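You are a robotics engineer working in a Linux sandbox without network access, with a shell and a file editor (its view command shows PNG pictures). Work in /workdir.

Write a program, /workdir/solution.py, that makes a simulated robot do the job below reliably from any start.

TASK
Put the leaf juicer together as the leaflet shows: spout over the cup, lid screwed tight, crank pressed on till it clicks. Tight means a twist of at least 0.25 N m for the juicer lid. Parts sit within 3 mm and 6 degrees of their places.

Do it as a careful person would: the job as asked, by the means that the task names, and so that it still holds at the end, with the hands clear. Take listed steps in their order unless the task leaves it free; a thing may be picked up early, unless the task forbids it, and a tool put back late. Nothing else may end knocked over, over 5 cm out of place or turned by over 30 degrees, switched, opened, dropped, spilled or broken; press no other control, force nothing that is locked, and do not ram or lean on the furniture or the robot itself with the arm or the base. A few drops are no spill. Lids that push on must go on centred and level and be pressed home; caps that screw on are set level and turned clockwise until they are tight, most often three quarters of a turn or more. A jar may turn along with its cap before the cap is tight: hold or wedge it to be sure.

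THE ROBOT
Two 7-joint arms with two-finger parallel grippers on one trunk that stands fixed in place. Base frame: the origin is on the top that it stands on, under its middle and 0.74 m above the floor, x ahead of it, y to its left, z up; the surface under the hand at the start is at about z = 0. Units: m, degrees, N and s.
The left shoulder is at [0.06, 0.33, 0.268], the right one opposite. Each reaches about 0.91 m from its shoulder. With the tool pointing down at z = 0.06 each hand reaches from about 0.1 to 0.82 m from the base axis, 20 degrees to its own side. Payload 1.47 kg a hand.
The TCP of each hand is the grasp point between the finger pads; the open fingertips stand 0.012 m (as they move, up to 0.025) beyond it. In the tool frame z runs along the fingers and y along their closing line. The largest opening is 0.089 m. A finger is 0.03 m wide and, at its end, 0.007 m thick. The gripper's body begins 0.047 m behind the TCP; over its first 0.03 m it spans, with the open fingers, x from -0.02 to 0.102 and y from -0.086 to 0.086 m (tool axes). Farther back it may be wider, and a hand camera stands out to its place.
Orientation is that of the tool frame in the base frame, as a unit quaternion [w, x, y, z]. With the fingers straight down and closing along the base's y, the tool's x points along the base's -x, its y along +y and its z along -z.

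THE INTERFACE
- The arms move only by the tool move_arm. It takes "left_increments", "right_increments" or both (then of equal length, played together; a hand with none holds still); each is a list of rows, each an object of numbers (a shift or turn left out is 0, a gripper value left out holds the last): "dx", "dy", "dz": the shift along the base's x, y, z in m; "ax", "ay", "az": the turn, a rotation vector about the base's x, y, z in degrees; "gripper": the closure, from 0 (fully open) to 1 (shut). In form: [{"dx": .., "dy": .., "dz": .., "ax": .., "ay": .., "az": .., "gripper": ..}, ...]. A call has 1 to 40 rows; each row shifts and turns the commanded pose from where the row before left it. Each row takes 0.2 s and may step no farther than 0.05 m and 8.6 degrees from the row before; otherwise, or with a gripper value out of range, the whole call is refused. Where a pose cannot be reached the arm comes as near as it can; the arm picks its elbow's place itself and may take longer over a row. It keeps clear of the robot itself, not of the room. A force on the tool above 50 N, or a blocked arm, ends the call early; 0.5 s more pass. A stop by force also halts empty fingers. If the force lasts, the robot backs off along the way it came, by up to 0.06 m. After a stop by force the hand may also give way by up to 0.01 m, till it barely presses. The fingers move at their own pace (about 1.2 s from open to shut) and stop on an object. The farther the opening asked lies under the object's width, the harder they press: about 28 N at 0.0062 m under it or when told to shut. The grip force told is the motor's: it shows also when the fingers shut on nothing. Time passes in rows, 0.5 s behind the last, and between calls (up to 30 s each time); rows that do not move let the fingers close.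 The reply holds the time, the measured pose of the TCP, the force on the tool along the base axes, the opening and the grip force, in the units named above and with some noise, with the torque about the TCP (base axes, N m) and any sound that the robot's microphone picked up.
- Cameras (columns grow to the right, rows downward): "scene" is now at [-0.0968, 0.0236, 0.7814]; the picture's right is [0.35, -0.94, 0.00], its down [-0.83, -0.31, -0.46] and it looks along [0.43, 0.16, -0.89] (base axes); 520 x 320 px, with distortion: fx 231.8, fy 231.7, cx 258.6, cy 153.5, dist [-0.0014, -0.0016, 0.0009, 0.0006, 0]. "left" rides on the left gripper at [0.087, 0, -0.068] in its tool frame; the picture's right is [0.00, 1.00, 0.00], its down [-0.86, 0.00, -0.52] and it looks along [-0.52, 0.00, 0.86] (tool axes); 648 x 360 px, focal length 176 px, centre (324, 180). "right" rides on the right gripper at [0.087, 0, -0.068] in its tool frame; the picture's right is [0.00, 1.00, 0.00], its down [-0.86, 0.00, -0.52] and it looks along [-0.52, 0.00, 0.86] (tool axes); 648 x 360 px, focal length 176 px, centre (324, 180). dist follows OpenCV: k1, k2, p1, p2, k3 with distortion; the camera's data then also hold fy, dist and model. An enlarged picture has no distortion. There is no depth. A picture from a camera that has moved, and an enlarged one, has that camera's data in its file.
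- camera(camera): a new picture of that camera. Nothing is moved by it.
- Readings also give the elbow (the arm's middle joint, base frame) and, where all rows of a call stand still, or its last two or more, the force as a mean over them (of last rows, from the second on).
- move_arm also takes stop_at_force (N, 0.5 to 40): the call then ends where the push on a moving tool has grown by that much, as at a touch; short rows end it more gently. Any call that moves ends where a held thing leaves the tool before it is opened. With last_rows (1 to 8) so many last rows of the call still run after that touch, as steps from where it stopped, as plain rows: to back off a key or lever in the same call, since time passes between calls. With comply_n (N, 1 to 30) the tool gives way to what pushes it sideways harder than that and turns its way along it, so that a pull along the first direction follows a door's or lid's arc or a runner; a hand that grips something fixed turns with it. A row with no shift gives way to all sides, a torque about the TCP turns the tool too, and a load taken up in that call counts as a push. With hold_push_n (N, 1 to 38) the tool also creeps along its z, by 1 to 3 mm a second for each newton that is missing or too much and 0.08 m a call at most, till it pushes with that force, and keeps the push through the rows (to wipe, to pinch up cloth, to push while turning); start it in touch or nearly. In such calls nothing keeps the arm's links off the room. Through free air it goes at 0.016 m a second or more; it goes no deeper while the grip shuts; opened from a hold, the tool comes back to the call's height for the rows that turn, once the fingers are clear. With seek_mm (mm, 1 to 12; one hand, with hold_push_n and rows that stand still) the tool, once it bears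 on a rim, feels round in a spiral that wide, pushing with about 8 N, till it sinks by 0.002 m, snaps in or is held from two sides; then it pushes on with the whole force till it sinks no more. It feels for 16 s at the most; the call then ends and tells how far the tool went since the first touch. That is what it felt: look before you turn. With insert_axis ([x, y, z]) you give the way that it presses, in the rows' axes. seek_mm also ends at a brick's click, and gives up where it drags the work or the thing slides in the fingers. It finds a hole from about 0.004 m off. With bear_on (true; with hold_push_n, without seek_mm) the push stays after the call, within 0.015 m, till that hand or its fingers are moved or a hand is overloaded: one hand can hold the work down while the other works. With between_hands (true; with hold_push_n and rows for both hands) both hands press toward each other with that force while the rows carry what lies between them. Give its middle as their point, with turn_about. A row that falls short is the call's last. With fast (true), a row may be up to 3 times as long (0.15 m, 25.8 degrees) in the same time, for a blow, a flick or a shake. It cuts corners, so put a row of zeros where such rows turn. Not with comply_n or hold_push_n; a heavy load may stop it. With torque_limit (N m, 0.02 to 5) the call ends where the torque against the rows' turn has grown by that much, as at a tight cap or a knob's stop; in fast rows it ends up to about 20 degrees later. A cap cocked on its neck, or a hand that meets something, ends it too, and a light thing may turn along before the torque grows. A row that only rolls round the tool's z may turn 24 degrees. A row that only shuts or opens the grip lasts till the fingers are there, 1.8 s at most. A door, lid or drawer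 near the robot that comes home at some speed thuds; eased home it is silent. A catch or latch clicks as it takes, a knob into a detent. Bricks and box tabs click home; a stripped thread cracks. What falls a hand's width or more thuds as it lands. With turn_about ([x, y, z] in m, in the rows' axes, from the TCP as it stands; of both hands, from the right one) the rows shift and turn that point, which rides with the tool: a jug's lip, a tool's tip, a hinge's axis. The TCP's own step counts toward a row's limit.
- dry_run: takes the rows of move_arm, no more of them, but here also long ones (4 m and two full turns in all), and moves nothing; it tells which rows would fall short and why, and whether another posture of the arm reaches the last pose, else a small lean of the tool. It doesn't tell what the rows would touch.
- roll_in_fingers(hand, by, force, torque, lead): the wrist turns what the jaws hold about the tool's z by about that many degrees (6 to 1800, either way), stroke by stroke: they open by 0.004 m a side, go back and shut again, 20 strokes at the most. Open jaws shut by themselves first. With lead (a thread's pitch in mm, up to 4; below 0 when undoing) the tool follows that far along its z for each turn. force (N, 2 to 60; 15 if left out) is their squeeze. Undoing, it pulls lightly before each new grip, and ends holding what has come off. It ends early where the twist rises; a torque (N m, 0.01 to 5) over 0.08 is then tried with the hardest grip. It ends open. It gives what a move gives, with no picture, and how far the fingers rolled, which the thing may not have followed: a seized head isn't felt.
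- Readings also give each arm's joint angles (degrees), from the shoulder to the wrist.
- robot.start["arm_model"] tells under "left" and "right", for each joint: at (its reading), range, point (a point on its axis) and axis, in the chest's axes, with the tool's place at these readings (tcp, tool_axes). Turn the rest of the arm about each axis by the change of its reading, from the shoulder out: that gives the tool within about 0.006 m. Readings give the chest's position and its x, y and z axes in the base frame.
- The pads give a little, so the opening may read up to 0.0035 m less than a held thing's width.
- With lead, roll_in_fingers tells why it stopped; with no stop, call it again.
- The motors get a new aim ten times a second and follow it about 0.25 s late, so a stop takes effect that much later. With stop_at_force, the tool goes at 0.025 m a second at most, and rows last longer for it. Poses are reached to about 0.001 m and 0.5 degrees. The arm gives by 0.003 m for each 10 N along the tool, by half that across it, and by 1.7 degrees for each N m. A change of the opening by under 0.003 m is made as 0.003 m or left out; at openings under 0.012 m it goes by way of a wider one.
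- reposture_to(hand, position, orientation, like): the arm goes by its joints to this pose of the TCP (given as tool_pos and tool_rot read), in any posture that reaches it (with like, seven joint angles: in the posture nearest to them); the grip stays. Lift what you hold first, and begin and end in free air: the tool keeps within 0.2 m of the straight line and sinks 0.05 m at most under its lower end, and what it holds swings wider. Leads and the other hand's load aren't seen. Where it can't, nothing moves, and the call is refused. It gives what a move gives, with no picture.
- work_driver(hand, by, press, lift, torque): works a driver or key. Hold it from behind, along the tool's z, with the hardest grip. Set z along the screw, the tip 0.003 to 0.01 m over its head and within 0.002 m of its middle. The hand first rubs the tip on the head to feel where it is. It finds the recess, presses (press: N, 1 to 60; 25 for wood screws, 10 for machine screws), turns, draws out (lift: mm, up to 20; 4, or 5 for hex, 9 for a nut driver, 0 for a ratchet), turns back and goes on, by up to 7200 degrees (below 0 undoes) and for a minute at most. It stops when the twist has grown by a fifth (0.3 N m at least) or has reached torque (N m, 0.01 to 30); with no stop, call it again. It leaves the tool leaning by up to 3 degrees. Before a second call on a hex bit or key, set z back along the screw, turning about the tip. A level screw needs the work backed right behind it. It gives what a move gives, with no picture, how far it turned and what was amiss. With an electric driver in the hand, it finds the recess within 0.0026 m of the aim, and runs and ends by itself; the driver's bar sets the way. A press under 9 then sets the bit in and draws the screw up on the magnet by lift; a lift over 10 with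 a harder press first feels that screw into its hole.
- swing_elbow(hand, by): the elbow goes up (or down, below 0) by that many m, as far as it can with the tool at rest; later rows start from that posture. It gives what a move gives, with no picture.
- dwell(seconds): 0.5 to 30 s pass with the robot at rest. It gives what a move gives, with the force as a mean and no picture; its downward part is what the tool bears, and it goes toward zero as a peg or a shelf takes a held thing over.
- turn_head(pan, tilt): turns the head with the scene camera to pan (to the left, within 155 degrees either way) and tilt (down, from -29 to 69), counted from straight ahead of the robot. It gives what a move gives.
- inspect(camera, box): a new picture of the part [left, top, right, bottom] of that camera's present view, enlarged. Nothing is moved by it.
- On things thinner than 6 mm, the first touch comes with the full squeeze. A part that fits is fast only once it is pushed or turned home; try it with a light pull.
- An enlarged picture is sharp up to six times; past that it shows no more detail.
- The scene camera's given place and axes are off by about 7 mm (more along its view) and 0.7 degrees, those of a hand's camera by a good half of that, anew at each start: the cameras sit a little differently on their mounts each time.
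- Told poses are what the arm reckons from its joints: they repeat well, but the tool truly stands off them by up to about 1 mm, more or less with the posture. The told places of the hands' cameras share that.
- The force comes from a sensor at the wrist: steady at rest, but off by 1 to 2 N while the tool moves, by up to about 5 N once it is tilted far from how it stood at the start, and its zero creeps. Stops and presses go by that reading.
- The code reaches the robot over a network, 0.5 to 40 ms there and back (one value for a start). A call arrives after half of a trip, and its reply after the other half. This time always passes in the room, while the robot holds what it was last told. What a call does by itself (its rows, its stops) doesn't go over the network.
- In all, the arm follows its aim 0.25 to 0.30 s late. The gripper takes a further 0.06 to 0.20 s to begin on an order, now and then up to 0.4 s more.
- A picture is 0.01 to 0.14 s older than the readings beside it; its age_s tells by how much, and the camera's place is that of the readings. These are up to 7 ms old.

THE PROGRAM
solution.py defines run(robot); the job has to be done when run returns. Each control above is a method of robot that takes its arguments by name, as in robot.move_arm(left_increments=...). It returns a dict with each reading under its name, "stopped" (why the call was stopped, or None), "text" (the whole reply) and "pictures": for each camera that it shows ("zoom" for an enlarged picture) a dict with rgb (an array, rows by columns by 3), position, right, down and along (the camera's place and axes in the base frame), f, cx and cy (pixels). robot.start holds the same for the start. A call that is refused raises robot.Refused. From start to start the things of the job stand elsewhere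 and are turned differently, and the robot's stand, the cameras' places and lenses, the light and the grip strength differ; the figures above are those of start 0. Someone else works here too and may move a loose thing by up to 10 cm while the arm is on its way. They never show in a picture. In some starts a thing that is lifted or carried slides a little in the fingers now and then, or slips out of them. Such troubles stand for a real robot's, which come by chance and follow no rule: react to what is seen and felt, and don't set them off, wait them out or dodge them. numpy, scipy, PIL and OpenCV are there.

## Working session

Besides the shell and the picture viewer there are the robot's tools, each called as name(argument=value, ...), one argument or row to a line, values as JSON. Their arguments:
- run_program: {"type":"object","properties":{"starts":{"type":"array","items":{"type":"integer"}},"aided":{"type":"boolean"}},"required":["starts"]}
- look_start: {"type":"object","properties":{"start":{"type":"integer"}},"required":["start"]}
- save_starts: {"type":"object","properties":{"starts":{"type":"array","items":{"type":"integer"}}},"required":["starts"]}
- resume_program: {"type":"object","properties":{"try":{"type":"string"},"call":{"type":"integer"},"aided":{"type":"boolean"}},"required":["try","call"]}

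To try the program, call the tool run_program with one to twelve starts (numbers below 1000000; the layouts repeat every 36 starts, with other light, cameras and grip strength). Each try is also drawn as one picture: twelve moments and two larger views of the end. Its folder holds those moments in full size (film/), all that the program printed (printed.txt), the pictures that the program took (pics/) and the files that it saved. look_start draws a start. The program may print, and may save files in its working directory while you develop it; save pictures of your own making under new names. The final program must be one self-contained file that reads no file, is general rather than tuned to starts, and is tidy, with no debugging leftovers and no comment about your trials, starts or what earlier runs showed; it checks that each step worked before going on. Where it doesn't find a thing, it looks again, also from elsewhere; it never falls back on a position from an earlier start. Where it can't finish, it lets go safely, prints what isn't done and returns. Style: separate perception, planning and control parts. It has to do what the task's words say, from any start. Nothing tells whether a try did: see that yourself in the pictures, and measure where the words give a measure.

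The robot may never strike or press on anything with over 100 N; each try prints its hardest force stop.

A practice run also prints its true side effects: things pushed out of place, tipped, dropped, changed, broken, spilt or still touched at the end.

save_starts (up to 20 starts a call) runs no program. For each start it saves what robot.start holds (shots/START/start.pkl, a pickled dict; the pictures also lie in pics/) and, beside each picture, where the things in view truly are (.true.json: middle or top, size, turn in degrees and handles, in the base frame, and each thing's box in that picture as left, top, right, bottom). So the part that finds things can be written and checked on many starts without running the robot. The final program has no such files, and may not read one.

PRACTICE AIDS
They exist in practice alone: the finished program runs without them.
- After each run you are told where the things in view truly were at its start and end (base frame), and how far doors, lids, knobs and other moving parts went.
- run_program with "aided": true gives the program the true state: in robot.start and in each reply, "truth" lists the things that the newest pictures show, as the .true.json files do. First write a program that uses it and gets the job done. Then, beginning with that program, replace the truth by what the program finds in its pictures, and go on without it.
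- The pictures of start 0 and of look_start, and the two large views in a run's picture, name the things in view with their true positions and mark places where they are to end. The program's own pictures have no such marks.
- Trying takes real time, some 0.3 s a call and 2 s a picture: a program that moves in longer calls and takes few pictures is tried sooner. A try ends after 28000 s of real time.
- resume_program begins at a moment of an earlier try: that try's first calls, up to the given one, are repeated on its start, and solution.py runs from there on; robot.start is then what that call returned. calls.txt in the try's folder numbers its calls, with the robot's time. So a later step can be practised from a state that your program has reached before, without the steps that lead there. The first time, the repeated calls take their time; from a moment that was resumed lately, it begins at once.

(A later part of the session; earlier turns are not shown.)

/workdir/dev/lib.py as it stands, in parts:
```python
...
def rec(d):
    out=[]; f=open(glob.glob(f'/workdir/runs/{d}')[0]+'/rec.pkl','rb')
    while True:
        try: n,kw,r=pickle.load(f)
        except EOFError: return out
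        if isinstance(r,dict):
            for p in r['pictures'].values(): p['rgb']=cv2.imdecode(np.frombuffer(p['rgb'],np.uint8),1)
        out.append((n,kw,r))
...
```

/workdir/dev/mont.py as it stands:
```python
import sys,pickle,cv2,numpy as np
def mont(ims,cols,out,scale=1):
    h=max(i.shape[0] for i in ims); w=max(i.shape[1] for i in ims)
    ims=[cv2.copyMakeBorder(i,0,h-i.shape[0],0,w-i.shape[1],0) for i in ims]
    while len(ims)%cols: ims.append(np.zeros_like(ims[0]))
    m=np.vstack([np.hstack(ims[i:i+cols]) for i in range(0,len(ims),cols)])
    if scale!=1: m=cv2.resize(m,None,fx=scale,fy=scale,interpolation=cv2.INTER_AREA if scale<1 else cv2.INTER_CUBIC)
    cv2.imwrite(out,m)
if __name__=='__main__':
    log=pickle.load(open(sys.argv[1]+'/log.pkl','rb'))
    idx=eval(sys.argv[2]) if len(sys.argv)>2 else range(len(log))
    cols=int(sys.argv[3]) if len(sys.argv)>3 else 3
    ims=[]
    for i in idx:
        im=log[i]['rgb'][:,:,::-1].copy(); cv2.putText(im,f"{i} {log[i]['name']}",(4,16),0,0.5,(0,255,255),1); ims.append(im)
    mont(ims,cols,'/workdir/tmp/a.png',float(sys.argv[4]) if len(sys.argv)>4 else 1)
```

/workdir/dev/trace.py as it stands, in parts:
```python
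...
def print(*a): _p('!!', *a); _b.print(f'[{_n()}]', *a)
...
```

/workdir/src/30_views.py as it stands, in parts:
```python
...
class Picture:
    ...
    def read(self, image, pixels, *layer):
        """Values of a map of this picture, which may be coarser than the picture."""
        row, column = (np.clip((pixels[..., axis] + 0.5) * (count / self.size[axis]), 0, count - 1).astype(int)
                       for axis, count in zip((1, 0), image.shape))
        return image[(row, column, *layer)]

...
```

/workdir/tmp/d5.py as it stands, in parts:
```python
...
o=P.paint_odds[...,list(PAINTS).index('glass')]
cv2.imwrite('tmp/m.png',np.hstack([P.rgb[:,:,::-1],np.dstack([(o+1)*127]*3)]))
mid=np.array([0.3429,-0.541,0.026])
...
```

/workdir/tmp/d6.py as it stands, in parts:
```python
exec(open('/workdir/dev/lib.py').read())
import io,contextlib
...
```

run_program(
  starts=[9,10,11,12,13,14,15,16,17,18,19,20],
)

```text
start 9: the program ran to its end; ended at 690 s after 466 calls; force stops 0; side effects: none; picture: runs/020_start9/film.png
truly, at the start (base frame, m): juice cup middle [0.71, -0.446, 0.026], turned -78.0 degrees; foam sieve middle [0.528, -0.509, 0.012], turned 172.0 degrees; spouted bowl middle [0.437, -0.199, 0.035], turned 157.0 degrees; strainer basket middle [0.228, 0.027, 0.031], turned -25.0 degrees; seal ring middle [0.041, -0.128, 0.005], turned 27.0 degrees; juicer auger middle [0.155, -0.052, 0.053], turned -155.0 degrees; juicer lid middle [0.541, -0.336, 0.022], turned -70.0 degrees; juicer crank middle [0.401, -0.433, 0.011], turned 174.0 degrees; juicer leaflet middle [0.561, -0.034, 0.133], turned -49.0 degrees
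truly, at the end (base frame, m): juice cup middle [0.34, -0.285, 0.038], turned 37.0 degrees; foam sieve middle [0.34, -0.285, 0.062], turned -156.0 degrees; spouted bowl middle [0.304, -0.249, 0.113], turned -45.0 degrees; strainer basket middle [0.293, -0.238, 0.127], turned -33.0 degrees; seal ring middle [0.293, -0.238, 0.153], turned 82.0 degrees; juicer auger middle [0.293, -0.238, 0.152], turned -144.0 degrees; juicer lid middle [0.293, -0.238, 0.157], turned -56.0 degrees; juicer crank middle [0.316, -0.261, 0.211], turned -45.0 degrees; juicer leaflet middle [0.561, -0.034, 0.133], turned -49.0 degrees
[170] Trouble: the bowl doesn't go onto the base.
[465] The juicer is put together.
[466] cpu 38.3

start 10: the program ran to its end; ended at 753 s after 500 calls; force stops 0; side effects: none; picture: runs/020_start10/film.png
truly, at the start (base frame, m): juice cup middle [0.299, 0.068, 0.026], turned 165.0 degrees; foam sieve middle [0.099, 0.128, 0.012], turned -104.0 degrees; spouted bowl middle [0.329, 0.421, 0.035], turned 4.0 degrees; seal ring middle [0.207, 0.453, 0.005], turned 50.0 degrees; juicer auger middle [0.331, 0.557, 0.053], turned -176.0 degrees; juicer lid middle [0.008, 0.221, 0.022], turned -107.0 degrees; juicer crank middle [0.307, 0.322, 0.011], turned 98.0 degrees; juicer leaflet middle [0.519, 0.352, 0.133], turned -99.0 degrees
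truly, at the end (base frame, m): juice cup middle [0.188, 0.209, 0.038], turned 68.0 degrees; foam sieve middle [0.189, 0.209, 0.062], turned -96.0 degrees; spouted bowl middle [0.189, 0.259, 0.113], turned -89.0 degrees; strainer basket middle [0.188, 0.275, 0.127], turned 151.0 degrees; seal ring middle [0.188, 0.276, 0.153], turned 23.0 degrees; juicer auger middle [0.188, 0.274, 0.152], turned 20.0 degrees; juicer lid middle [0.188, 0.275, 0.157], turned -84.0 degrees; juicer crank middle [0.188, 0.241, 0.211], turned -91.0 degrees; juicer leaflet middle [0.519, 0.352, 0.133], turned -99.0 degrees
[499] The juicer is put together.
[500] cpu 51.1

start 11: the program ran to its end; ended at 609 s after 499 calls; force stops 0; side effects: none; picture: runs/020_start11/film.png
truly, at the start (base frame, m): juice cup middle [0.282, -0.518, 0.026], turned -109.0 degrees; foam sieve middle [0.515, -0.28, 0.012], turned -84.0 degrees; spouted bowl middle [0.26, -0.067, 0.035], turned 105.0 degrees; strainer basket middle [0.174, -0.011, 0.031], turned -171.0 degrees; seal ring middle [0.25, -0.203, 0.005], turned -146.0 degrees; juicer auger middle [0.366, -0.115, 0.053], turned -104.0 degrees; juicer lid middle [0.548, -0.591, 0.022], turned 21.0 degrees; juicer crank middle [0.165, -0.413, 0.011], turned 164.0 degrees; juicer leaflet middle [0.658, -0.141, 0.133], turned -45.0 degrees
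truly, at the end (base frame, m): juice cup middle [0.339, -0.355, 0.038], turned 31.0 degrees; foam sieve middle [0.339, -0.356, 0.062], turned -138.0 degrees; spouted bowl middle [0.304, -0.321, 0.113], turned -45.0 degrees; strainer basket middle [0.293, -0.31, 0.127], turned 127.0 degrees; seal ring middle [0.292, -0.31, 0.153], turned -99.0 degrees; juicer auger middle [0.294, -0.309, 0.152], turned -134.0 degrees; juicer lid middle [0.548, -0.591, 0.022], turned 21.0 degrees; juicer crank middle [0.165, -0.413, 0.011], turned 164.0 degrees; juicer leaflet middle [0.658, -0.141, 0.133], turned -45.0 degrees
[91] Trouble: the sieve isn't under the hand.
[286] Trouble: the auger sits askew.
[292] Trouble: the auger isn't where it was.
[328] Trouble: the auger wasn't found.
[362] Trouble: the auger wasn't found.
[396] Trouble: the auger wasn't found.
[430] Trouble: the auger wasn't found.
[464] Trouble: the auger wasn't found.
[499] Trouble: the auger wasn't found.
[499] Giving up: the auger wasn't found. Not fitted: auger, lid, crank.
[499] cpu 45.9

start 12: the program ran to its end; ended at 375 s after 340 calls; force stops 0; side effects: none; picture: runs/020_start12/film.png
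truly, at the start (base frame, m): juice cup middle [0.146, -0.01, 0.026], turned 73.0 degrees; foam sieve middle [0.256, 0.019, 0.012], turned 1.0 degrees; spouted bowl middle [0.626, 0.339, 0.035], turned -35.0 degrees; strainer basket middle [0.46, 0.442, 0.031], turned -103.0 degrees; seal ring middle [0.508, 0.273, 0.005], turned -5.0 degrees; juicer auger middle [0.336, 0.374, 0.053], turned 96.0 degrees; juicer lid middle [0.233, 0.334, 0.022], turned -98.0 degrees; juicer crank middle [0.402, 0.197, 0.011], turned -141.0 degrees; juicer leaflet middle [0.508, -0.044, 0.133], turned -138.0 degrees
truly, at the end (base frame, m): juice cup middle [0.146, -0.01, 0.026], turned 73.0 degrees; foam sieve middle [0.256, 0.019, 0.012], turned 1.0 degrees; spouted bowl middle [0.626, 0.339, 0.035], turned -35.0 degrees; strainer basket middle [0.46, 0.442, 0.031], turned -103.0 degrees; seal ring middle [0.508, 0.273, 0.005], turned -5.0 degrees; juicer auger middle [0.336, 0.374, 0.053], turned 96.0 degrees; juicer lid middle [0.233, 0.334, 0.022], turned -98.0 degrees; juicer crank middle [0.402, 0.197, 0.011], turned -141.0 degrees; juicer leaflet middle [0.508, -0.044, 0.133], turned -138.0 degrees
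[70] Trouble: the cup isn't where it was.
[104] Trouble: the cup isn't where it was.
[120] Trouble: the cup isn't where it was.
[144] Trouble: the cup isn't where it was.
[179] Trouble: the cup wasn't found.
[215] Trouble: the cup wasn't found.
[250] Trouble: the cup isn't where it was.
[286] Trouble: the cup wasn't found.
[300] Trouble: the cup isn't where it was.
[317]    [refused] reposture_to it found no way there; nothing moved
[339] Trouble: the cup wasn't found.
[339] Giving up: the cup wasn't found. Not fitted: cup, sieve, bowl, basket, seal ring, auger, lid, crank.
[339] cpu 49.0

start 13: the program ran to its end; ended at 504 s after 467 calls; force stops 0; side effects: none; picture: runs/020_start13/film.png
truly, at the start (base frame, m): juice cup middle [0.164, -0.146, 0.026], turned -125.0 degrees; foam sieve middle [-0.014, 0.228, 0.012], turned 169.0 degrees; spouted bowl middle [0.303, 0.078, 0.035], turned -53.0 degrees; seal ring middle [0.356, 0.153, 0.005], turned -48.0 degrees; juicer auger middle [0.47, 0.553, 0.053], turned 49.0 degrees; juicer lid middle [0.08, 0.09, 0.022], turned -172.0 degrees; juicer crank middle [-0.057, 0.067, 0.011], turned 41.0 degrees
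truly, at the end (base frame, m): juice cup middle [0.211, 0.227, 0.038], turned -96.0 degrees; foam sieve middle [0.21, 0.227, 0.062], turned -172.0 degrees; spouted bowl middle [0.246, 0.263, 0.113], turned -135.0 degrees; strainer basket middle [0.256, 0.274, 0.127], turned 117.0 degrees; seal ring middle [0.257, 0.274, 0.153], turned -83.0 degrees; juicer auger middle [0.47, 0.553, 0.053], turned 49.0 degrees; juicer lid middle [0.08, 0.09, 0.022], turned -172.0 degrees; juicer crank middle [-0.057, 0.067, 0.011], turned 41.0 degrees; juicer leaflet middle [0.579, 0.059, 0.133], turned -150.0 degrees
[185] Trouble: the bowl isn't under the hand.
[329] Trouble: the auger isn't where it was.
[339] Trouble: the auger isn't where it was.
[349] Trouble: the auger isn't where it was.
[360] Trouble: the auger isn't where it was.
[371] Trouble: the auger isn't where it was.
[382] Trouble: the auger isn't where it was.
[393] Trouble: the auger isn't where it was.
[403] Trouble: the auger isn't where it was.
[414] Trouble: the auger isn't where it was.
[425] Trouble: the auger isn't where it was.
[436] Trouble: the auger isn't where it was.
[446] Trouble: the auger isn't where it was.
[457] Trouble: the auger isn't where it was.
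[467] Trouble: the auger isn't where it was.
[467] Giving up: the auger isn't where it was. Not fitted: auger, lid, crank.
[467] cpu 53.9

start 14: the program ran to its end; ended at 577 s after 425 calls; force stops 0; side effects: none; picture: runs/020_start14/film.png
truly, at the start (base frame, m): juice cup middle [0.238, 0.355, 0.026], turned -138.0 degrees; foam sieve middle [0.308, 0.052, 0.012], turned 117.0 degrees; spouted bowl middle [0.342, 0.417, 0.035], turned -97.0 degrees; strainer basket middle [0.7, 0.304, 0.031], turned 32.0 degrees; seal ring middle [0.518, 0.568, 0.005], turned 57.0 degrees; juicer auger middle [0.277, 0.485, 0.053], turned 28.0 degrees; juicer lid middle [0.241, 0.109, 0.022], turned 131.0 degrees; juicer crank middle [0.163, -0.019, 0.011], turned -166.0 degrees; juicer leaflet middle [0.572, -0.009, 0.133], turned -139.0 degrees
truly, at the end (base frame, m): juice cup middle [0.281, 0.227, 0.038], turned 176.0 degrees; foam sieve middle [0.281, 0.227, 0.062], turned -149.0 degrees; spouted bowl middle [0.316, 0.263, 0.113], turned -136.0 degrees; juicer auger middle [0.327, 0.274, 0.152], turned -17.0 degrees; juicer lid middle [0.328, 0.274, 0.157], turned 150.0 degrees; juicer crank middle [0.303, 0.251, 0.211], turned -135.0 degrees; juicer leaflet middle [0.572, -0.009, 0.133], turned -139.0 degrees
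[347] Trouble: the crank isn't under the hand.
[375]    [refused] reposture_to it found no way there; nothing moved
[423] The juicer is put together.
[424] cpu 38.0

start 15: the program ran to its end; ended at 651 s after 484 calls; force stops 0; side effects: none; picture: runs/020_start15/film.png
truly, at the start (base frame, m): juice cup middle [0.389, -0.15, 0.026], turned -25.0 degrees; foam sieve middle [0.353, -0.52, 0.012], turned -82.0 degrees; spouted bowl middle [0.273, 0.011, 0.035], turned -132.0 degrees; strainer basket middle [-0.072, -0.077, 0.031], turned -62.0 degrees; seal ring middle [0.157, -0.029, 0.005], turned 94.0 degrees; juicer auger middle [0.295, -0.074, 0.053], turned 2.0 degrees; juicer lid middle [0.645, -0.369, 0.022], turned 94.0 degrees; juicer crank middle [0.572, -0.271, 0.011], turned -178.0 degrees; juicer leaflet middle [0.636, -0.067, 0.133], turned -37.0 degrees
truly, at the end (base frame, m): juice cup middle [0.339, -0.285, 0.038], turned -73.0 degrees; foam sieve middle [0.339, -0.285, 0.062], turned 35.0 degrees; spouted bowl middle [0.304, -0.25, 0.113], turned -44.0 degrees; juicer auger middle [0.292, -0.239, 0.152], turned -23.0 degrees; juicer lid middle [0.292, -0.239, 0.157], turned 110.0 degrees; juicer crank middle [0.315, -0.262, 0.211], turned -45.0 degrees
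[167] Trouble: the basket slipped out of the fingers.
[384] Trouble: the crank slipped out of the fingers.
[398] Trouble: the crank isn't where it was.
[410] Trouble: the crank isn't where it was.
[483] The juicer is put together.
[484] cpu 44.6

start 16: the program ran to its end; ended at 580 s after 374 calls; force stops 0; side effects: none; picture: runs/020_start16/film.png
truly, at the start (base frame, m): juice cup middle [0.386, 0.291, 0.026], turned 29.0 degrees; foam sieve middle [0.184, -0.07, 0.012], turned 128.0 degrees; spouted bowl middle [0.155, 0.465, 0.035], turned -164.0 degrees; strainer basket middle [0.186, 0.552, 0.031], turned -35.0 degrees; seal ring middle [0.036, 0.577, 0.005], turned 73.0 degrees; juicer auger middle [0.272, 0.383, 0.053], turned 6.0 degrees; juicer lid middle [0.053, 0.169, 0.022], turned 140.0 degrees; juicer crank middle [0.271, 0.076, 0.011], turned 13.0 degrees; juicer leaflet middle [0.57, 0.211, 0.133], turned -98.0 degrees
truly, at the end (base frame, m): juice cup middle [0.188, 0.209, 0.038], turned -101.0 degrees; foam sieve middle [0.188, 0.209, 0.062], turned 132.0 degrees; spouted bowl middle [0.187, 0.259, 0.113], turned -92.0 degrees; strainer basket middle [0.188, 0.275, 0.127], turned -159.0 degrees; seal ring middle [0.188, 0.275, 0.153], turned -7.0 degrees; juicer auger middle [0.188, 0.275, 0.152], turned -125.0 degrees; juicer lid middle [0.188, 0.275, 0.162], turned 141.0 degrees; juicer crank middle [0.271, 0.076, 0.011], turned 13.0 degrees; juicer leaflet middle [0.57, 0.211, 0.133], turned -98.0 degrees
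[359] Trouble: the lid doesn't get tight.
[363] Trouble: the right arm was stopped on its way.
[365] Trouble: the right arm was stopped on its way.
[367] Trouble: the right arm was stopped on its way.
[369] Trouble: the right arm was stopped on its way.
[371] Trouble: the right arm was stopped on its way.
[373] Trouble: the right arm was stopped on its way.
[373] Giving up: the right arm was stopped on its way. Not fitted: lid, crank.
[374] cpu 35.5

start 17: the program ran to its end; ended at 525 s after 395 calls; force stops 0; side effects: none; picture: runs/020_start17/film.png
truly, at the start (base frame, m): juice cup middle [0.111, 0.078, 0.026], turned -61.0 degrees; foam sieve middle [0.252, -0.306, 0.012], turned 132.0 degrees; spouted bowl middle [0.229, 0.29, 0.035], turned 61.0 degrees; strainer basket middle [0.138, 0.168, 0.031], turned -156.0 degrees; seal ring middle [0.274, 0.522, 0.005], turned 117.0 degrees; juicer auger middle [0.331, 0.289, 0.053], turned -137.0 degrees; juicer lid middle [0.201, -0.172, 0.022], turned 171.0 degrees; juicer crank middle [0.416, 0.125, 0.011], turned 2.0 degrees; juicer leaflet middle [0.615, 0.009, 0.133], turned -94.0 degrees
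truly, at the end (base frame, m): juice cup middle [0.238, 0.059, 0.038], turned -61.0 degrees; foam sieve middle [0.238, 0.059, 0.062], turned 165.0 degrees; spouted bowl middle [0.239, 0.109, 0.113], turned -90.0 degrees; juicer auger middle [0.239, 0.124, 0.152], turned 180.0 degrees; juicer lid middle [0.239, 0.125, 0.157], turned -177.0 degrees; juicer crank middle [0.239, 0.091, 0.211], turned -90.0 degrees; juicer leaflet middle [0.615, 0.009, 0.133], turned -94.0 degrees
[394] The juicer is put together.
[395] cpu 34.2

start 18: the program ran to its end; ended at 846 s after 578 calls; force stops 0; side effects: none; picture: runs/020_start18/film.png
truly, at the start (base frame, m): juice cup middle [0.179, 0.257, 0.026], turned 45.0 degrees; foam sieve middle [0.263, 0.137, 0.012], turned 90.0 degrees; spouted bowl middle [0.399, 0.37, 0.035], turned -154.0 degrees; strainer basket middle [0.369, 0.518, 0.031], turned 120.0 degrees; seal ring middle [0.483, 0.474, 0.005], turned -46.0 degrees; juicer auger middle [0.669, 0.547, 0.053], turned -150.0 degrees; juicer lid middle [0.178, 0.442, 0.022], turned -21.0 degrees; juicer crank middle [0.119, 0.184, 0.011], turned 169.0 degrees; juicer leaflet middle [0.525, 0.144, 0.133], turned -136.0 degrees
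truly, at the end (base frame, m): juice cup middle [0.28, 0.298, 0.038], turned 161.0 degrees; foam sieve middle [0.281, 0.298, 0.062], turned 87.0 degrees; spouted bowl middle [0.317, 0.333, 0.113], turned -135.0 degrees; juicer lid middle [0.328, 0.344, 0.157], turned 66.0 degrees; juicer crank middle [0.305, 0.321, 0.211], turned -135.0 degrees; juicer leaflet middle [0.525, 0.144, 0.133], turned -136.0 degrees
[178] Trouble: the bowl doesn't go onto the base.
[231] Trouble: the bowl doesn't go onto the base.
[577] The juicer is put together.
[578] cpu 48.5

start 19: the program ran to its end; ended at 727 s after 494 calls; force stops 0; side effects: none; picture: runs/020_start19/film.png
truly, at the start (base frame, m): juice cup middle [0.189, -0.348, 0.026], turned 118.0 degrees; spouted bowl middle [0.076, 0.137, 0.035], turned -136.0 degrees; strainer basket middle [0.192, 0.104, 0.031], turned 159.0 degrees; seal ring middle [0.232, 0.204, 0.005], turned -25.0 degrees; juicer auger middle [-0.04, 0.135, 0.053], turned 125.0 degrees; juicer lid middle [0.032, -0.145, 0.022], turned 119.0 degrees; juicer crank middle [0.349, -0.324, 0.011], turned -160.0 degrees; juicer leaflet middle [0.526, -0.026, 0.133], turned -96.0 degrees
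truly, at the end (base frame, m): juice cup middle [0.188, -0.092, 0.038], turned 5.0 degrees; foam sieve middle [0.188, -0.092, 0.062], turned -91.0 degrees; spouted bowl middle [0.188, -0.04, 0.113], turned -90.0 degrees; juicer auger middle [0.188, -0.025, 0.152], turned 172.0 degrees; juicer lid middle [0.188, -0.024, 0.157], turned 135.0 degrees; juicer crank middle [0.188, -0.058, 0.211], turned -90.0 degrees; juicer leaflet middle [0.526, -0.026, 0.133], turned -96.0 degrees
[50]    [refused] reposture_to it found no way there; nothing moved
[206] Trouble: the bowl doesn't go onto the base.
[443]    [refused] reposture_to it found no way there; nothing moved
[491] The juicer is put together.
[492] cpu 42.7

start 20: the program ran to its end; ended at 337 s after 306 calls; force stops 0; side effects: none; picture: runs/020_start20/film.png
truly, at the start (base frame, m): juice cup middle [0.213, -0.062, 0.026], turned -45.0 degrees; foam sieve middle [0.116, 0.139, 0.012], turned 95.0 degrees; spouted bowl middle [0.336, 0.438, 0.035], turned 147.0 degrees; strainer basket middle [0.725, 0.551, 0.031], turned -12.0 degrees; seal ring middle [0.46, 0.324, 0.005], turned -80.0 degrees; juicer auger middle [0.544, 0.253, 0.053], turned -3.0 degrees; juicer lid middle [0.311, 0.029, 0.022], turned -69.0 degrees; juicer crank middle [0.373, 0.138, 0.011], turned -41.0 degrees; juicer leaflet middle [0.638, 0.087, 0.133], turned -138.0 degrees
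truly, at the end (base frame, m): juice cup middle [0.213, -0.062, 0.026], turned -45.0 degrees; foam sieve middle [0.116, 0.139, 0.012], turned 95.0 degrees; spouted bowl middle [0.336, 0.438, 0.035], turned 147.0 degrees; strainer basket middle [0.725, 0.551, 0.031], turned -12.0 degrees; seal ring middle [0.46, 0.324, 0.005], turned -80.0 degrees; juicer auger middle [0.544, 0.253, 0.053], turned -3.0 degrees; juicer lid middle [0.311, 0.029, 0.022], turned -69.0 degrees; juicer crank middle [0.373, 0.138, 0.011], turned -41.0 degrees; juicer leaflet middle [0.638, 0.087, 0.133], turned -138.0 degrees
[44] Trouble: the cup isn't where it was.
[82] Trouble: the cup wasn't found.
[120] Trouble: the cup wasn't found.
[158] Trouble: the cup wasn't found.
[194] Trouble: the cup wasn't found.
[231] Trouble: the cup wasn't found.
[268] Trouble: the cup wasn't found.
[306] Trouble: the cup wasn't found.
[306] Giving up: the cup wasn't found. Not fitted: cup, sieve, bowl, basket, seal ring, auger, lid, crank.
[306] cpu 44.8
```

```bash
cd /workdir && t(){ awk -v a=$2 -v b=$3 '{n=substr($1,2)+0} n>=a&&n<=b' runs/$1/trace.txt | cut -c1-${4:-200}; }; t 020_start9 135 200; echo; t 020_start19 165 206 | tail -20; echo ; t 020_start11 278 292; echo; t 020_start16 345 366 700
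```

```text
[138]   load bowl agr 0.61 v1.0 d [-0.1 -0.1 -1.9] [0.1 0.3 1.3] [ 453.4 -205.8  162. ] yaw 31 tilt 0.5
[139]   go right 1 [ 21. -46.   0. 154.   0.  72. 141.] off 1
[141]   load bowl agr 0.60 v1.0 d [-0.  0. -0.] [ 0.   0.1 -0.3] [ 293.6 -238.   162.3] yaw -46 tilt 0.2
[145]   load bowl agr 0.65 v1.0 d [ 0.1  0.  -0. ] [-0.   0.1  1.9] [ 292.9 -238.6   94.9] yaw -47 tilt 0.3
[145]   locate base agr 0.81 v0.3 d [ 0.3 -0.1 -0. ] [ 0.  -0.   0.1] [ 293.2 -238.4   -0. ] yaw -45 tilt 0.0
[148]   load bowl agr 0.69 v1.0 d [ 0. -0. -0.] [-0.  -0.   2.5] [ 292.6 -238.    95.6] yaw -47 tilt 0.2
[148]   locate base agr 0.83 v0.3 d [0.  0.1 0. ] [-0.  -0.1  0.1] [ 293.3 -238.3    0. ] yaw -45 tilt 0.1
[151]   load bowl agr 0.66 v1.0 d [-0. -0.  0.] [-0.  -0.  -0.1] [ 293.4 -239.1   94.4] yaw -44 tilt 0.4
[151]   locate base agr 0.87 v0.3 d [-0.1 -0.2 -0. ] [-0.  -0.1 -0.5] [ 293.1 -238.5   -0. ] yaw -45 tilt 0.1
[153]   touched 17.4 above target [ 292.9 -238.1   91.4] yaw -45 tilt 0.2
[157]   load bowl agr 0.67 v1.0 d [-0.1 -0.   0. ] [-0.   0.4  1.5] [ 292.8 -238.5   95. ] yaw -46 tilt 0.6
[157]   locate base agr 0.85 v0.3 d [ 0.3  0.1 -0. ] [-0.  -0.  -0.2] [ 293.4 -238.4   -0. ] yaw -45 tilt 0.1
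[159]   touched 17.3 above target [ 293.2 -238.1   91.3] yaw -45 tilt 0.2
[160]    reply move_arm {'hold_push_n': 8, 'seek_mm': 3} ["right joints allow a turn about the tool's z of: [90.0, -360.0]", 'the right tool went since the first touch: [0.0019, -0.0011, -0.0001]']
[161]   touched 17.5 above target [ 295.9 -239.5   91.5] yaw -46 tilt 0.4
[165]   load bowl agr 0.67 v1.0 d [-0.1 -0.  -0.4] [-0.1  0.8  0.1] [ 293.6 -239.    95.1] yaw -45 tilt 0.8
[165]   locate base agr 0.90 v0.3 d [-0.3 -0.  -0.1] [-0.  -0.1  0.2] [ 293.1 -238.4   -0.1] yaw -45 tilt 0.1
[167]   touched 17.6 above target [ 292.4 -238.3   91.6] yaw -45 tilt 0.3
[168]    reply move_arm {'hold_push_n': 8, 'seek_mm': 3} ["right joints allow a turn about the tool's z of: [90.0, -360.0]", 'the right tool went since the first touch: [-0.0023, 0.0019, -0.0001]']
[169]   touched 17.5 above target [ 290.8 -235.9   91.5] yaw -45 tilt 0.4
[170] !! Trouble: the bowl doesn't go onto the base.
[172]   go right 1 [ 17. -11.   0. 128.   0.  63.  62.] off 0
[174]   load bowl agr 0.64 v1.0 d [-0.2  0.  -0. ] [0.  0.4 0.2] [ 454.6 -206.9  162.6] yaw 24 tilt 2.1
[176]   touched 4.9 above target [ 452.9 -205.7    1.9] yaw 31 tilt 0.2
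[178] plan bowl left pitch 0 seat cost 1.0 (0.0 0.0) 0.1s
[180]   go right 1 [-10.  -7.   0. 103.   0.  84.  65.] off 1
[181]   go left 1 [54. 43.  0. 55.  0. 82. -5.] off 1
[184] confirm left bowl True [ 452.6 -206.5    0. ] yaw 165 tilt 0.0 (0.89 0.55 v1.0) (0.85 0.41 v1.0) (0.76 0.38 v1.0)
[184] plan bowl left pitch 0 seat cost 0.5 (0.0 0.0) 0.1s
[186]   go left 1 [ 54.  43.   0.  54.   0.  82. -52.] off 3
[189] confirm left bowl True [ 451.6 -206.7    0. ] yaw 165 tilt 0.0 (0.88 0.69 v1.0) (0.78 0.51 v1.0) (0.78 0.44 v1.0)
[189] plan bowl left pitch 0 seat cost 0.4 (0.0 0.0) 0.1s
[191]   go left 1 [ 54.  43.   0.  55.   0.  82. -51.] off 3
[197]   locate bowl agr 0.83 v1.0 d [-0.   0.1  0.6] [-0.2  0.   0.2] [ 451.6 -206.6    0.6] yaw 165 tilt 0.2

[176]   locate base agr 0.74 v0.8 d [ 2.5  0.6 -0.2] [-0.1 -0.1 -0.1] [190.3 -25.   -0.2] yaw -90 tilt 0.2
[177]   load bowl agr 0.69 v0.9 d [ 0.  0. -0.] [-0.1 -0.   1. ] [187.1 -25.6 161.2] yaw -93 tilt 0.8
[181]   load bowl agr 0.72 v0.9 d [ 0.3  0.  -0.2] [ 0.   0.3 -0.3] [191.6 -26.   94.3] yaw -90 tilt 0.5
[181]   locate base agr 0.74 v0.3 d [-0.8 -0.2 -0.1] [-0.  -0.1  0. ] [189.6 -25.1  -0.1] yaw -90 tilt 0.1
[184]   load bowl agr 0.72 v0.9 d [-0.  0. -0.] [ 0.  -0.   2.6] [188.9 -24.9  95.1] yaw -92 tilt 0.3
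[184]   locate base agr 0.71 v0.3 d [-0.3  0.5 -0.1] [ 0.  -0.1  0.1] [189.2 -24.6  -0.1] yaw -90 tilt 0.1
[187]   load bowl agr 0.71 v0.9 d [ 0. -0.  0.] [ 0.1  0.  -0.4] [188.9 -24.1  94.4] yaw -90 tilt 0.2
[187]   locate base agr 0.68 v0.4 d [-0.  -0.1 -0.2] [ 0.  -0.1 -0. ] [189.2 -24.7  -0.2] yaw -90 tilt 0.1
[189]   touched 16.3 above target [189.3 -24.6  90.3] yaw -90 tilt 0.1
[193]   load bowl agr 0.70 v0.9 d [ 0.1  0.  -0. ] [-0.1  0.   0.6] [190.1 -25.   95.3] yaw -90 tilt 0.2
[193]   locate base agr 0.68 v0.3 d [-0.1 -0.2 -0.2] [ 0.  -0.1 -0.1] [189.1 -25.   -0.2] yaw -90 tilt 0.1
[195]   touched 17.0 above target [188.6 -24.1  91. ] yaw -90 tilt 0.3
[196]    reply move_arm {'hold_push_n': 8, 'seek_mm': 3} ["right joints allow a turn about the tool's z of: [160.0, -280.0]", 'the right tool went since the first touch: [-0.0011, -0.0026, -0.0009]']
[197]   touched 16.0 above target [187.6 -27.3  89.9] yaw -90 tilt 0.4
[201]   load bowl agr 0.72 v0.9 d [-0.3 -0.  -0.6] [-0.1  0.7 -0.7] [189.6 -25.5  95.7] yaw -89 tilt 0.9
[201]   locate base agr 0.72 v0.4 d [ 0.1  0.1 -0.2] [-0.  -0.1  0.1] [189.2 -24.8  -0.2] yaw -90 tilt 0.1
[203]   touched 16.7 above target [190.2 -23.8  90.7] yaw -90 tilt 0.5
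[204]    reply move_arm {'hold_push_n': 8, 'seek_mm': 3} ["right joints allow a turn about the tool's z of: [160.0, -280.0]", 'the right tool went since the first touch: [-0.0002, 0.0027, -0.0002]']
[205]   touched 16.2 above target [190.3 -21.8  90.2] yaw -91 tilt 0.4
[206] !! Trouble: the bowl doesn't go onto the base.

[279]   load auger agr 0.80 v0.8 d [-0.  -0.2  0.1] [-0.2 -0.1  0.1] [ 293.9 -311.3  162.6] yaw -60 tilt 0.4
[279]   locate basket agr 0.83 v0.4 d [-0.1  0.  -0. ] [-0. -0.  0.] [ 294.3 -311.2   97. ] yaw -60 tilt 0.0
[281]   touched 4.6 above target [ 295.2 -311.1  100.1] yaw -60 tilt 0.3
[286]   locate auger agr 0.65 v0.7 d [ 1.8  0.1 -0.2] [0.4 0.5 0. ] [ 293.9 -309.3   99.3] yaw -60 tilt 0.7
[286]   locate auger agr 0.94 v0.7 d [ 3.6 -2.1  0.2] [-0.7 -0.4  0. ] [ 295.7 -311.6   99.7] yaw -60 tilt 0.8
[286] !! Trouble: the auger sits askew.
[287] plan auger right pitch 0 seat cost 0.1 (0.1 0.0) 0.2s
[289]   go right 1 [  5. -50.   0. 146.  -1.  84.  65.] off 0
[292] confirm right auger False [ 295.4 -310.9  152.2] (0.80 0.11 v0.8) (0.65 0.06 v0.7) (0.94 0.06 v0.7)
[292] !! Trouble: the auger isn't where it was.

[347]   load lid agr 0.75 v0.9 d [ 0.  -0.   0.1] [-0.1  0.   0.7] [187.4 276.7 162.6] yaw 107 tilt 0.0
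[347]   locate seal ring agr 1.00 v0.1 d [ 0.1 -0.4  0. ] [ 0. -0.  0.] [187.7 276.  148. ] yaw 89 tilt 0.0
[352]   load lid agr 0.77 v0.9 d [-0.1  0.   0.1] [ 0.1  0.  -0.2] [188.4 275.3 152.5] yaw 108 tilt 0.2
[352]   locate bowl agr 0.90 v0.4 d [-0.9  0.4  0.3] [-0.  -0.  -0.2] [187.9 275.7  78.3] yaw -91 tilt 0.0
[354]   touched 5.6 above target [188.1 275.5 145.6] yaw 108 tilt 0.1
[355]    reply move_arm {'hold_push_n': 5} ["right joints allow a turn about the tool's z of: [110.0, -110.0]"]
[357]    reply roll_in_fingers {'hand': 'right', 'by': 1080, 'force': 25, 'torque': 0.4, 'lead': 4} ['fingers rolled: 247.0', 'strokes: 6', 'stopped: the arm has no room for the strokes']
[358]    reply roll_in_fingers {'hand': 'right', 'by': 1080, 'force': 25, 'torque': 0.4, 'lead': 4} ['fingers rolled: 2.0', 'strokes: 5', 'stopped: the arm has no room for the strokes']
[359]    reply roll_in_fingers {'hand': 'right', 'by': 1080, 'force': 25, 'torque': 0.4, 'lead': 4} ['fingers rolled: 80.0', 'strokes: 6', 'stopped: the arm has no room for the strokes']
[359] !! Trouble: the lid doesn't get tight.
[361] plan lid right pitch 0 seat cost 2.2 (1.0 0.3) 0.3s
[363]    reply reposture_to {'hand': 'right'} ['stopped (left hand): the arm was blocked (upper arm on the other arm); the commanded pose is now the measured one']
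[363] !! Trouble: the right arm was stopped on its way.
[363] plan lid right pitch 0 seat cost 2.2 (1.0 0.3) 0.3s
[365]    reply reposture_to {'hand': 'right'} ['stopped (left hand): the arm was blocked (upper arm on the other arm); the commanded pose is now the measured one']
[365] !! Trouble: the right arm was stopped on its way.
[365] plan lid right pitch 0 seat cost 2.2 (1.0 0.3) 0.3s
```

```bash
cd /workdir && cat > dev/t <<'E'
#!/bin/sh
awk -v a=$2 -v b=$3 '{n=substr($1,2)+0} n>=a&&n<=b' /workdir/runs/$1/trace.txt | cut -c1-${4:-200}
E
chmod +x dev/t; dev/t 020_start12 28 104 | grep -i cup; echo;  dev/t 020_start20 28 82 | grep -i cup; echo; dev/t 020_start13 318 339; echo; dev/t 019_start6 296 354 | grep -v " go "; echo; dev/t 019_start5 110 150
```

```text
[37] confirm left cup False [631.4 341.4  26. ] 
[60] confirm left cup False [608.4 351.8  26. ] (0.45 0.25 v1.0)
[65] confirm left cup True [613.3 343.8   0. ] yaw 77 tilt 0.0 (0.49 0.33 v1.0)
[65] plan cup left pitch 0 seat cost 1.7 (0.0 0.8) 0.1s
[70] confirm left cup False [613.3 343.8  26. ] (0.50 0.29 v1.0)
[70] !! Trouble: the cup isn't where it was.
[75] confirm left cup False [608.4 345.5  26. ] (0.49 0.28 v1.0)
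[80] confirm left cup False [618.8 349.6  26. ] (0.45 0.29 v1.0)
[85] confirm right cup False [638.  370.7  26. ] 
[98] confirm left cup True [630.2 349.9   0. ] yaw 178 tilt 0.0 (0.44 0.37 v1.0)
[98] plan cup left pitch 0 seat cost 2.1 (0.0 0.8) 0.1s
[103] confirm left cup False [630.2 349.9  26. ] (0.33 0.23 v1.0)
[104] confirm left cup False [616.9 343.3  26. ] (0.34 0.28 v1.0)
[104] !! Trouble: the cup isn't where it was.

[34] confirm scene cup False [717.9 547.5  26. ] 
[38] confirm left cup True [353.6 425.8   0. ] yaw 136 tilt 0.0 (0.40 0.52 v1.0)
[38] plan cup left pitch 0 seat cost 1.7 (0.0 0.9) 0.1s
[43] confirm left cup False [353.6 425.8  26. ] (0.42 0.37 v1.0)
[44] confirm left cup False [354.  425.3  26. ] (0.41 0.39 v1.0)
[44] !! Trouble: the cup isn't where it was.
[49] confirm left cup False [353.7 429.7  26. ] (0.40 0.35 v1.0)
[54] confirm left cup False [341.4 427.5  26. ] (0.46 0.24 v1.0)
[59] confirm right cup False [355.9 446.5  26. ] 
[73] confirm left cup False [355.9 444.3  26. ] 
[82] !! Trouble: the cup wasn't found.

[318]   touched 9.4 above target [257.4 275.1 153.5] yaw 75 tilt 0.3
[323]   locate seal ring agr 0.96 v0.8 d [0.2 0.5 0.2] [-0.3 -0.1 -0. ] [256.6 274.3 148.2] yaw 75 tilt 0.3
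[323]   locate seal ring agr 0.96 v0.8 d [0.2 0.6 0.4] [-0.3 -0.2  0. ] [256.6 274.4 148.4] yaw 75 tilt 0.4
[323] plan auger left pitch 0 seat cost 0.7 (0.0 0.1) 0.1s
[325]   go right 1 [50. 23.  0. 64.  0. 92.  0.] off 1
[326]   go left 1 [-28.  -0.   0. 114.   0.  66.  60.] off 10
[329] confirm left auger False [478.1 549.6  52.5] 
[329] !! Trouble: the auger isn't where it was.
[331]   go left 1 [-30.  -7.   0. 103.   0.  84.  65.] off 0
[334] confirm left auger True [470.  553.5   0. ] yaw 114 tilt 0.0 (0.75 0.50 v1.0)
[334] plan auger left pitch 0 seat cost 0.6 (0.0 0.1) 0.1s
[336]   go left 1 [-29.  -1.   0. 115.   0.  66.  71.] off 0
[339] confirm left auger False [470.  553.5  52.5] 
[339] !! Trouble: the auger isn't where it was.

[297]   locate lid agr 0.70 v0.8 d [-0.  -0.9  0. ] [-0.  -0.2 -1.8] [ 292.4 -237.5  136. ] yaw 12 tilt 0.2
[297]   locate lid agr 0.71 v0.8 d [ 0.2 -0.8  0.4] [ 0.4 -0.5 -0.1] [ 292.6 -237.5  136.4] yaw 14 tilt 0.7
[297] plan crank right pitch 65 stage [ 506.9 -187.3    0. ] yaw -150 tilt 0.0 cost 6.3 (0.4 1.1) 0.3s
[302] confirm right crank False [ 343.9 -575.6   11. ] 
[303] confirm right crank False [ 344.1 -574.2   11. ] 
[303] !! Trouble: the crank isn't where it was.
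[308] confirm right crank False [ 341.2 -574.2   11. ] 
[313] confirm right crank False [ 341.6 -574.2   11. ] 
[322] confirm left crank False [446.6 150.8  11. ] (0.32 0.13 v0.6) (0.31 0.20 v0.6)
[323] confirm left crank False [388.5  84.4  11. ] (0.27 0.11 v0.7) (0.28 0.00 v0.7)
[332] confirm left crank False [266.5 515.5  11. ] 
[333] confirm left crank False [393.9  86.8  11. ] (0.28 0.22 v0.7) (0.26 0.20 v0.8) (0.28 0.18 v0.8)
[343] confirm right crank False [ 341.2 -577.1   11. ] 
[343] !! Trouble: the crank wasn't found.
[348] confirm right crank True [ 343.6 -614.2   11. ] yaw 123 tilt 90.0 (0.70 0.56 v1.0)
[348] plan crank right pitch 65 stage [ 506.9 -187.3    0. ] yaw -150 tilt 0.0 cost 6.6 (0.4 1.1) 0.3s
[353] confirm right crank False [ 343.5 -575.5   11. ] 
[354] confirm right crank False [ 344.1 -571.3   11. ] 
[354] !! Trouble: the crank isn't where it was.

[110]   load cup agr 0.69 v0.5 d [ 0.1 -0.  -0.1] [0.  0.2 0. ] [156.1  73.9  20.8] yaw -30 tilt 0.4
[110]   locate base agr 0.83 v0.4 d [-0.2 -0.2 -0.1] [ 0.  -0.1 -0.2] [203.2  25.9  -0.1] yaw 135 tilt 0.1
[112]   touched 4.4 above target [156.2  72.4  12.4] yaw -30 tilt 0.4
[117]   locate cup agr 0.72 v0.7 d [ 0.5 -1.1 -0.2] [-0.2 -0.4 -0. ] [156.7  72.1  11.8] yaw -30 tilt 0.5
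[117]   locate cup agr 0.76 v0.7 d [ 1.1 -1.5 -0.2] [-0.6 -1.1  0. ] [157.3  71.8  11.8] yaw -30 tilt 1.3
[117] plan sieve left pitch 0 seat cost 6.4 (5.4 0.2) 0.2s
[119]   go left 1 [100. -54.   0. 163.   0.  70. 149.] off 1
[122] confirm left sieve True [ 32.1 108.    0. ] yaw 58 tilt 0.0 (0.82 0.64 v1.0)
[122] plan sieve right pitch 0 seat cost 5.3 (3.4 0.7) 0.2s
[126]   go left 3 [-90.  -7.   0. 103.   0.  84. 135.] off 2
[128]   go right 2 [ 21. -11.  70. 126.  12.  58.  26.] off 1
[131] confirm right sieve True [ 30.7 106.2   0. ] yaw 58 tilt 0.0 (0.87 0.67 v1.0)
[131] plan sieve left pitch 0 seat cost 7.1 (4.9 0.2) 1.2s
[133]   go right 1 [ 10.  -7.   0. 103.  -0.  84.  -0.] off 2
[135]   go left 2 [ 98. -52.   0. 163.   0.  69. 156.] off 4
[138] confirm left sieve True [ 32.  107.6   0. ] yaw 59 tilt 0.0 (0.83 0.67 v1.0)
[138] plan sieve right pitch 0 seat cost 5.0 (3.5 0.7) 0.2s
[142]   go left 3 [-90.  -7.   0. 103.   0.  84. 135.] off 3
[143]   go right 1 [ 21. -11.  70. 127.  13.  58.  -5.] off 2
[146] confirm right sieve True [ 30.3 106.    0. ] yaw 89 tilt 0.0 (0.89 0.67 v1.0)
[146] plan sieve left pitch 0 seat cost 7.1 (4.9 0.2) 1.3s
[148]   go right 1 [ 10.  -7.   0. 103.  -0.  84.  -0.] off 3
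[150]   go left 2 [ 98. -52.   0. 162.   0.  69. 157.] off 5
```

```bash
cd /workdir && python3 - <<'E'
exec(open('/workdir/dev/lib.py').read())
ims=[]
for d,ns in (('020_start9',[133,151]),('020_start13',[328,329]),('019_start6',[301,302]),('020_start12',[65]),('020_start20',[38,42])):
    R=rec(d)
    for n in ns:
        for c,p in R[n][2]['pictures'].items():
            im=cv2.resize(np.ascontiguousarray(p['rgb'][:,:,::-1]),(648,360)); cv2.putText(im,f'{d} {n} {c}',(5,15),0,0.5,(0,0,255),1); ims.append(im)
print(len(ims)); mont(ims,3,'tmp/m.png',0.8)
E
```

```text
8
```

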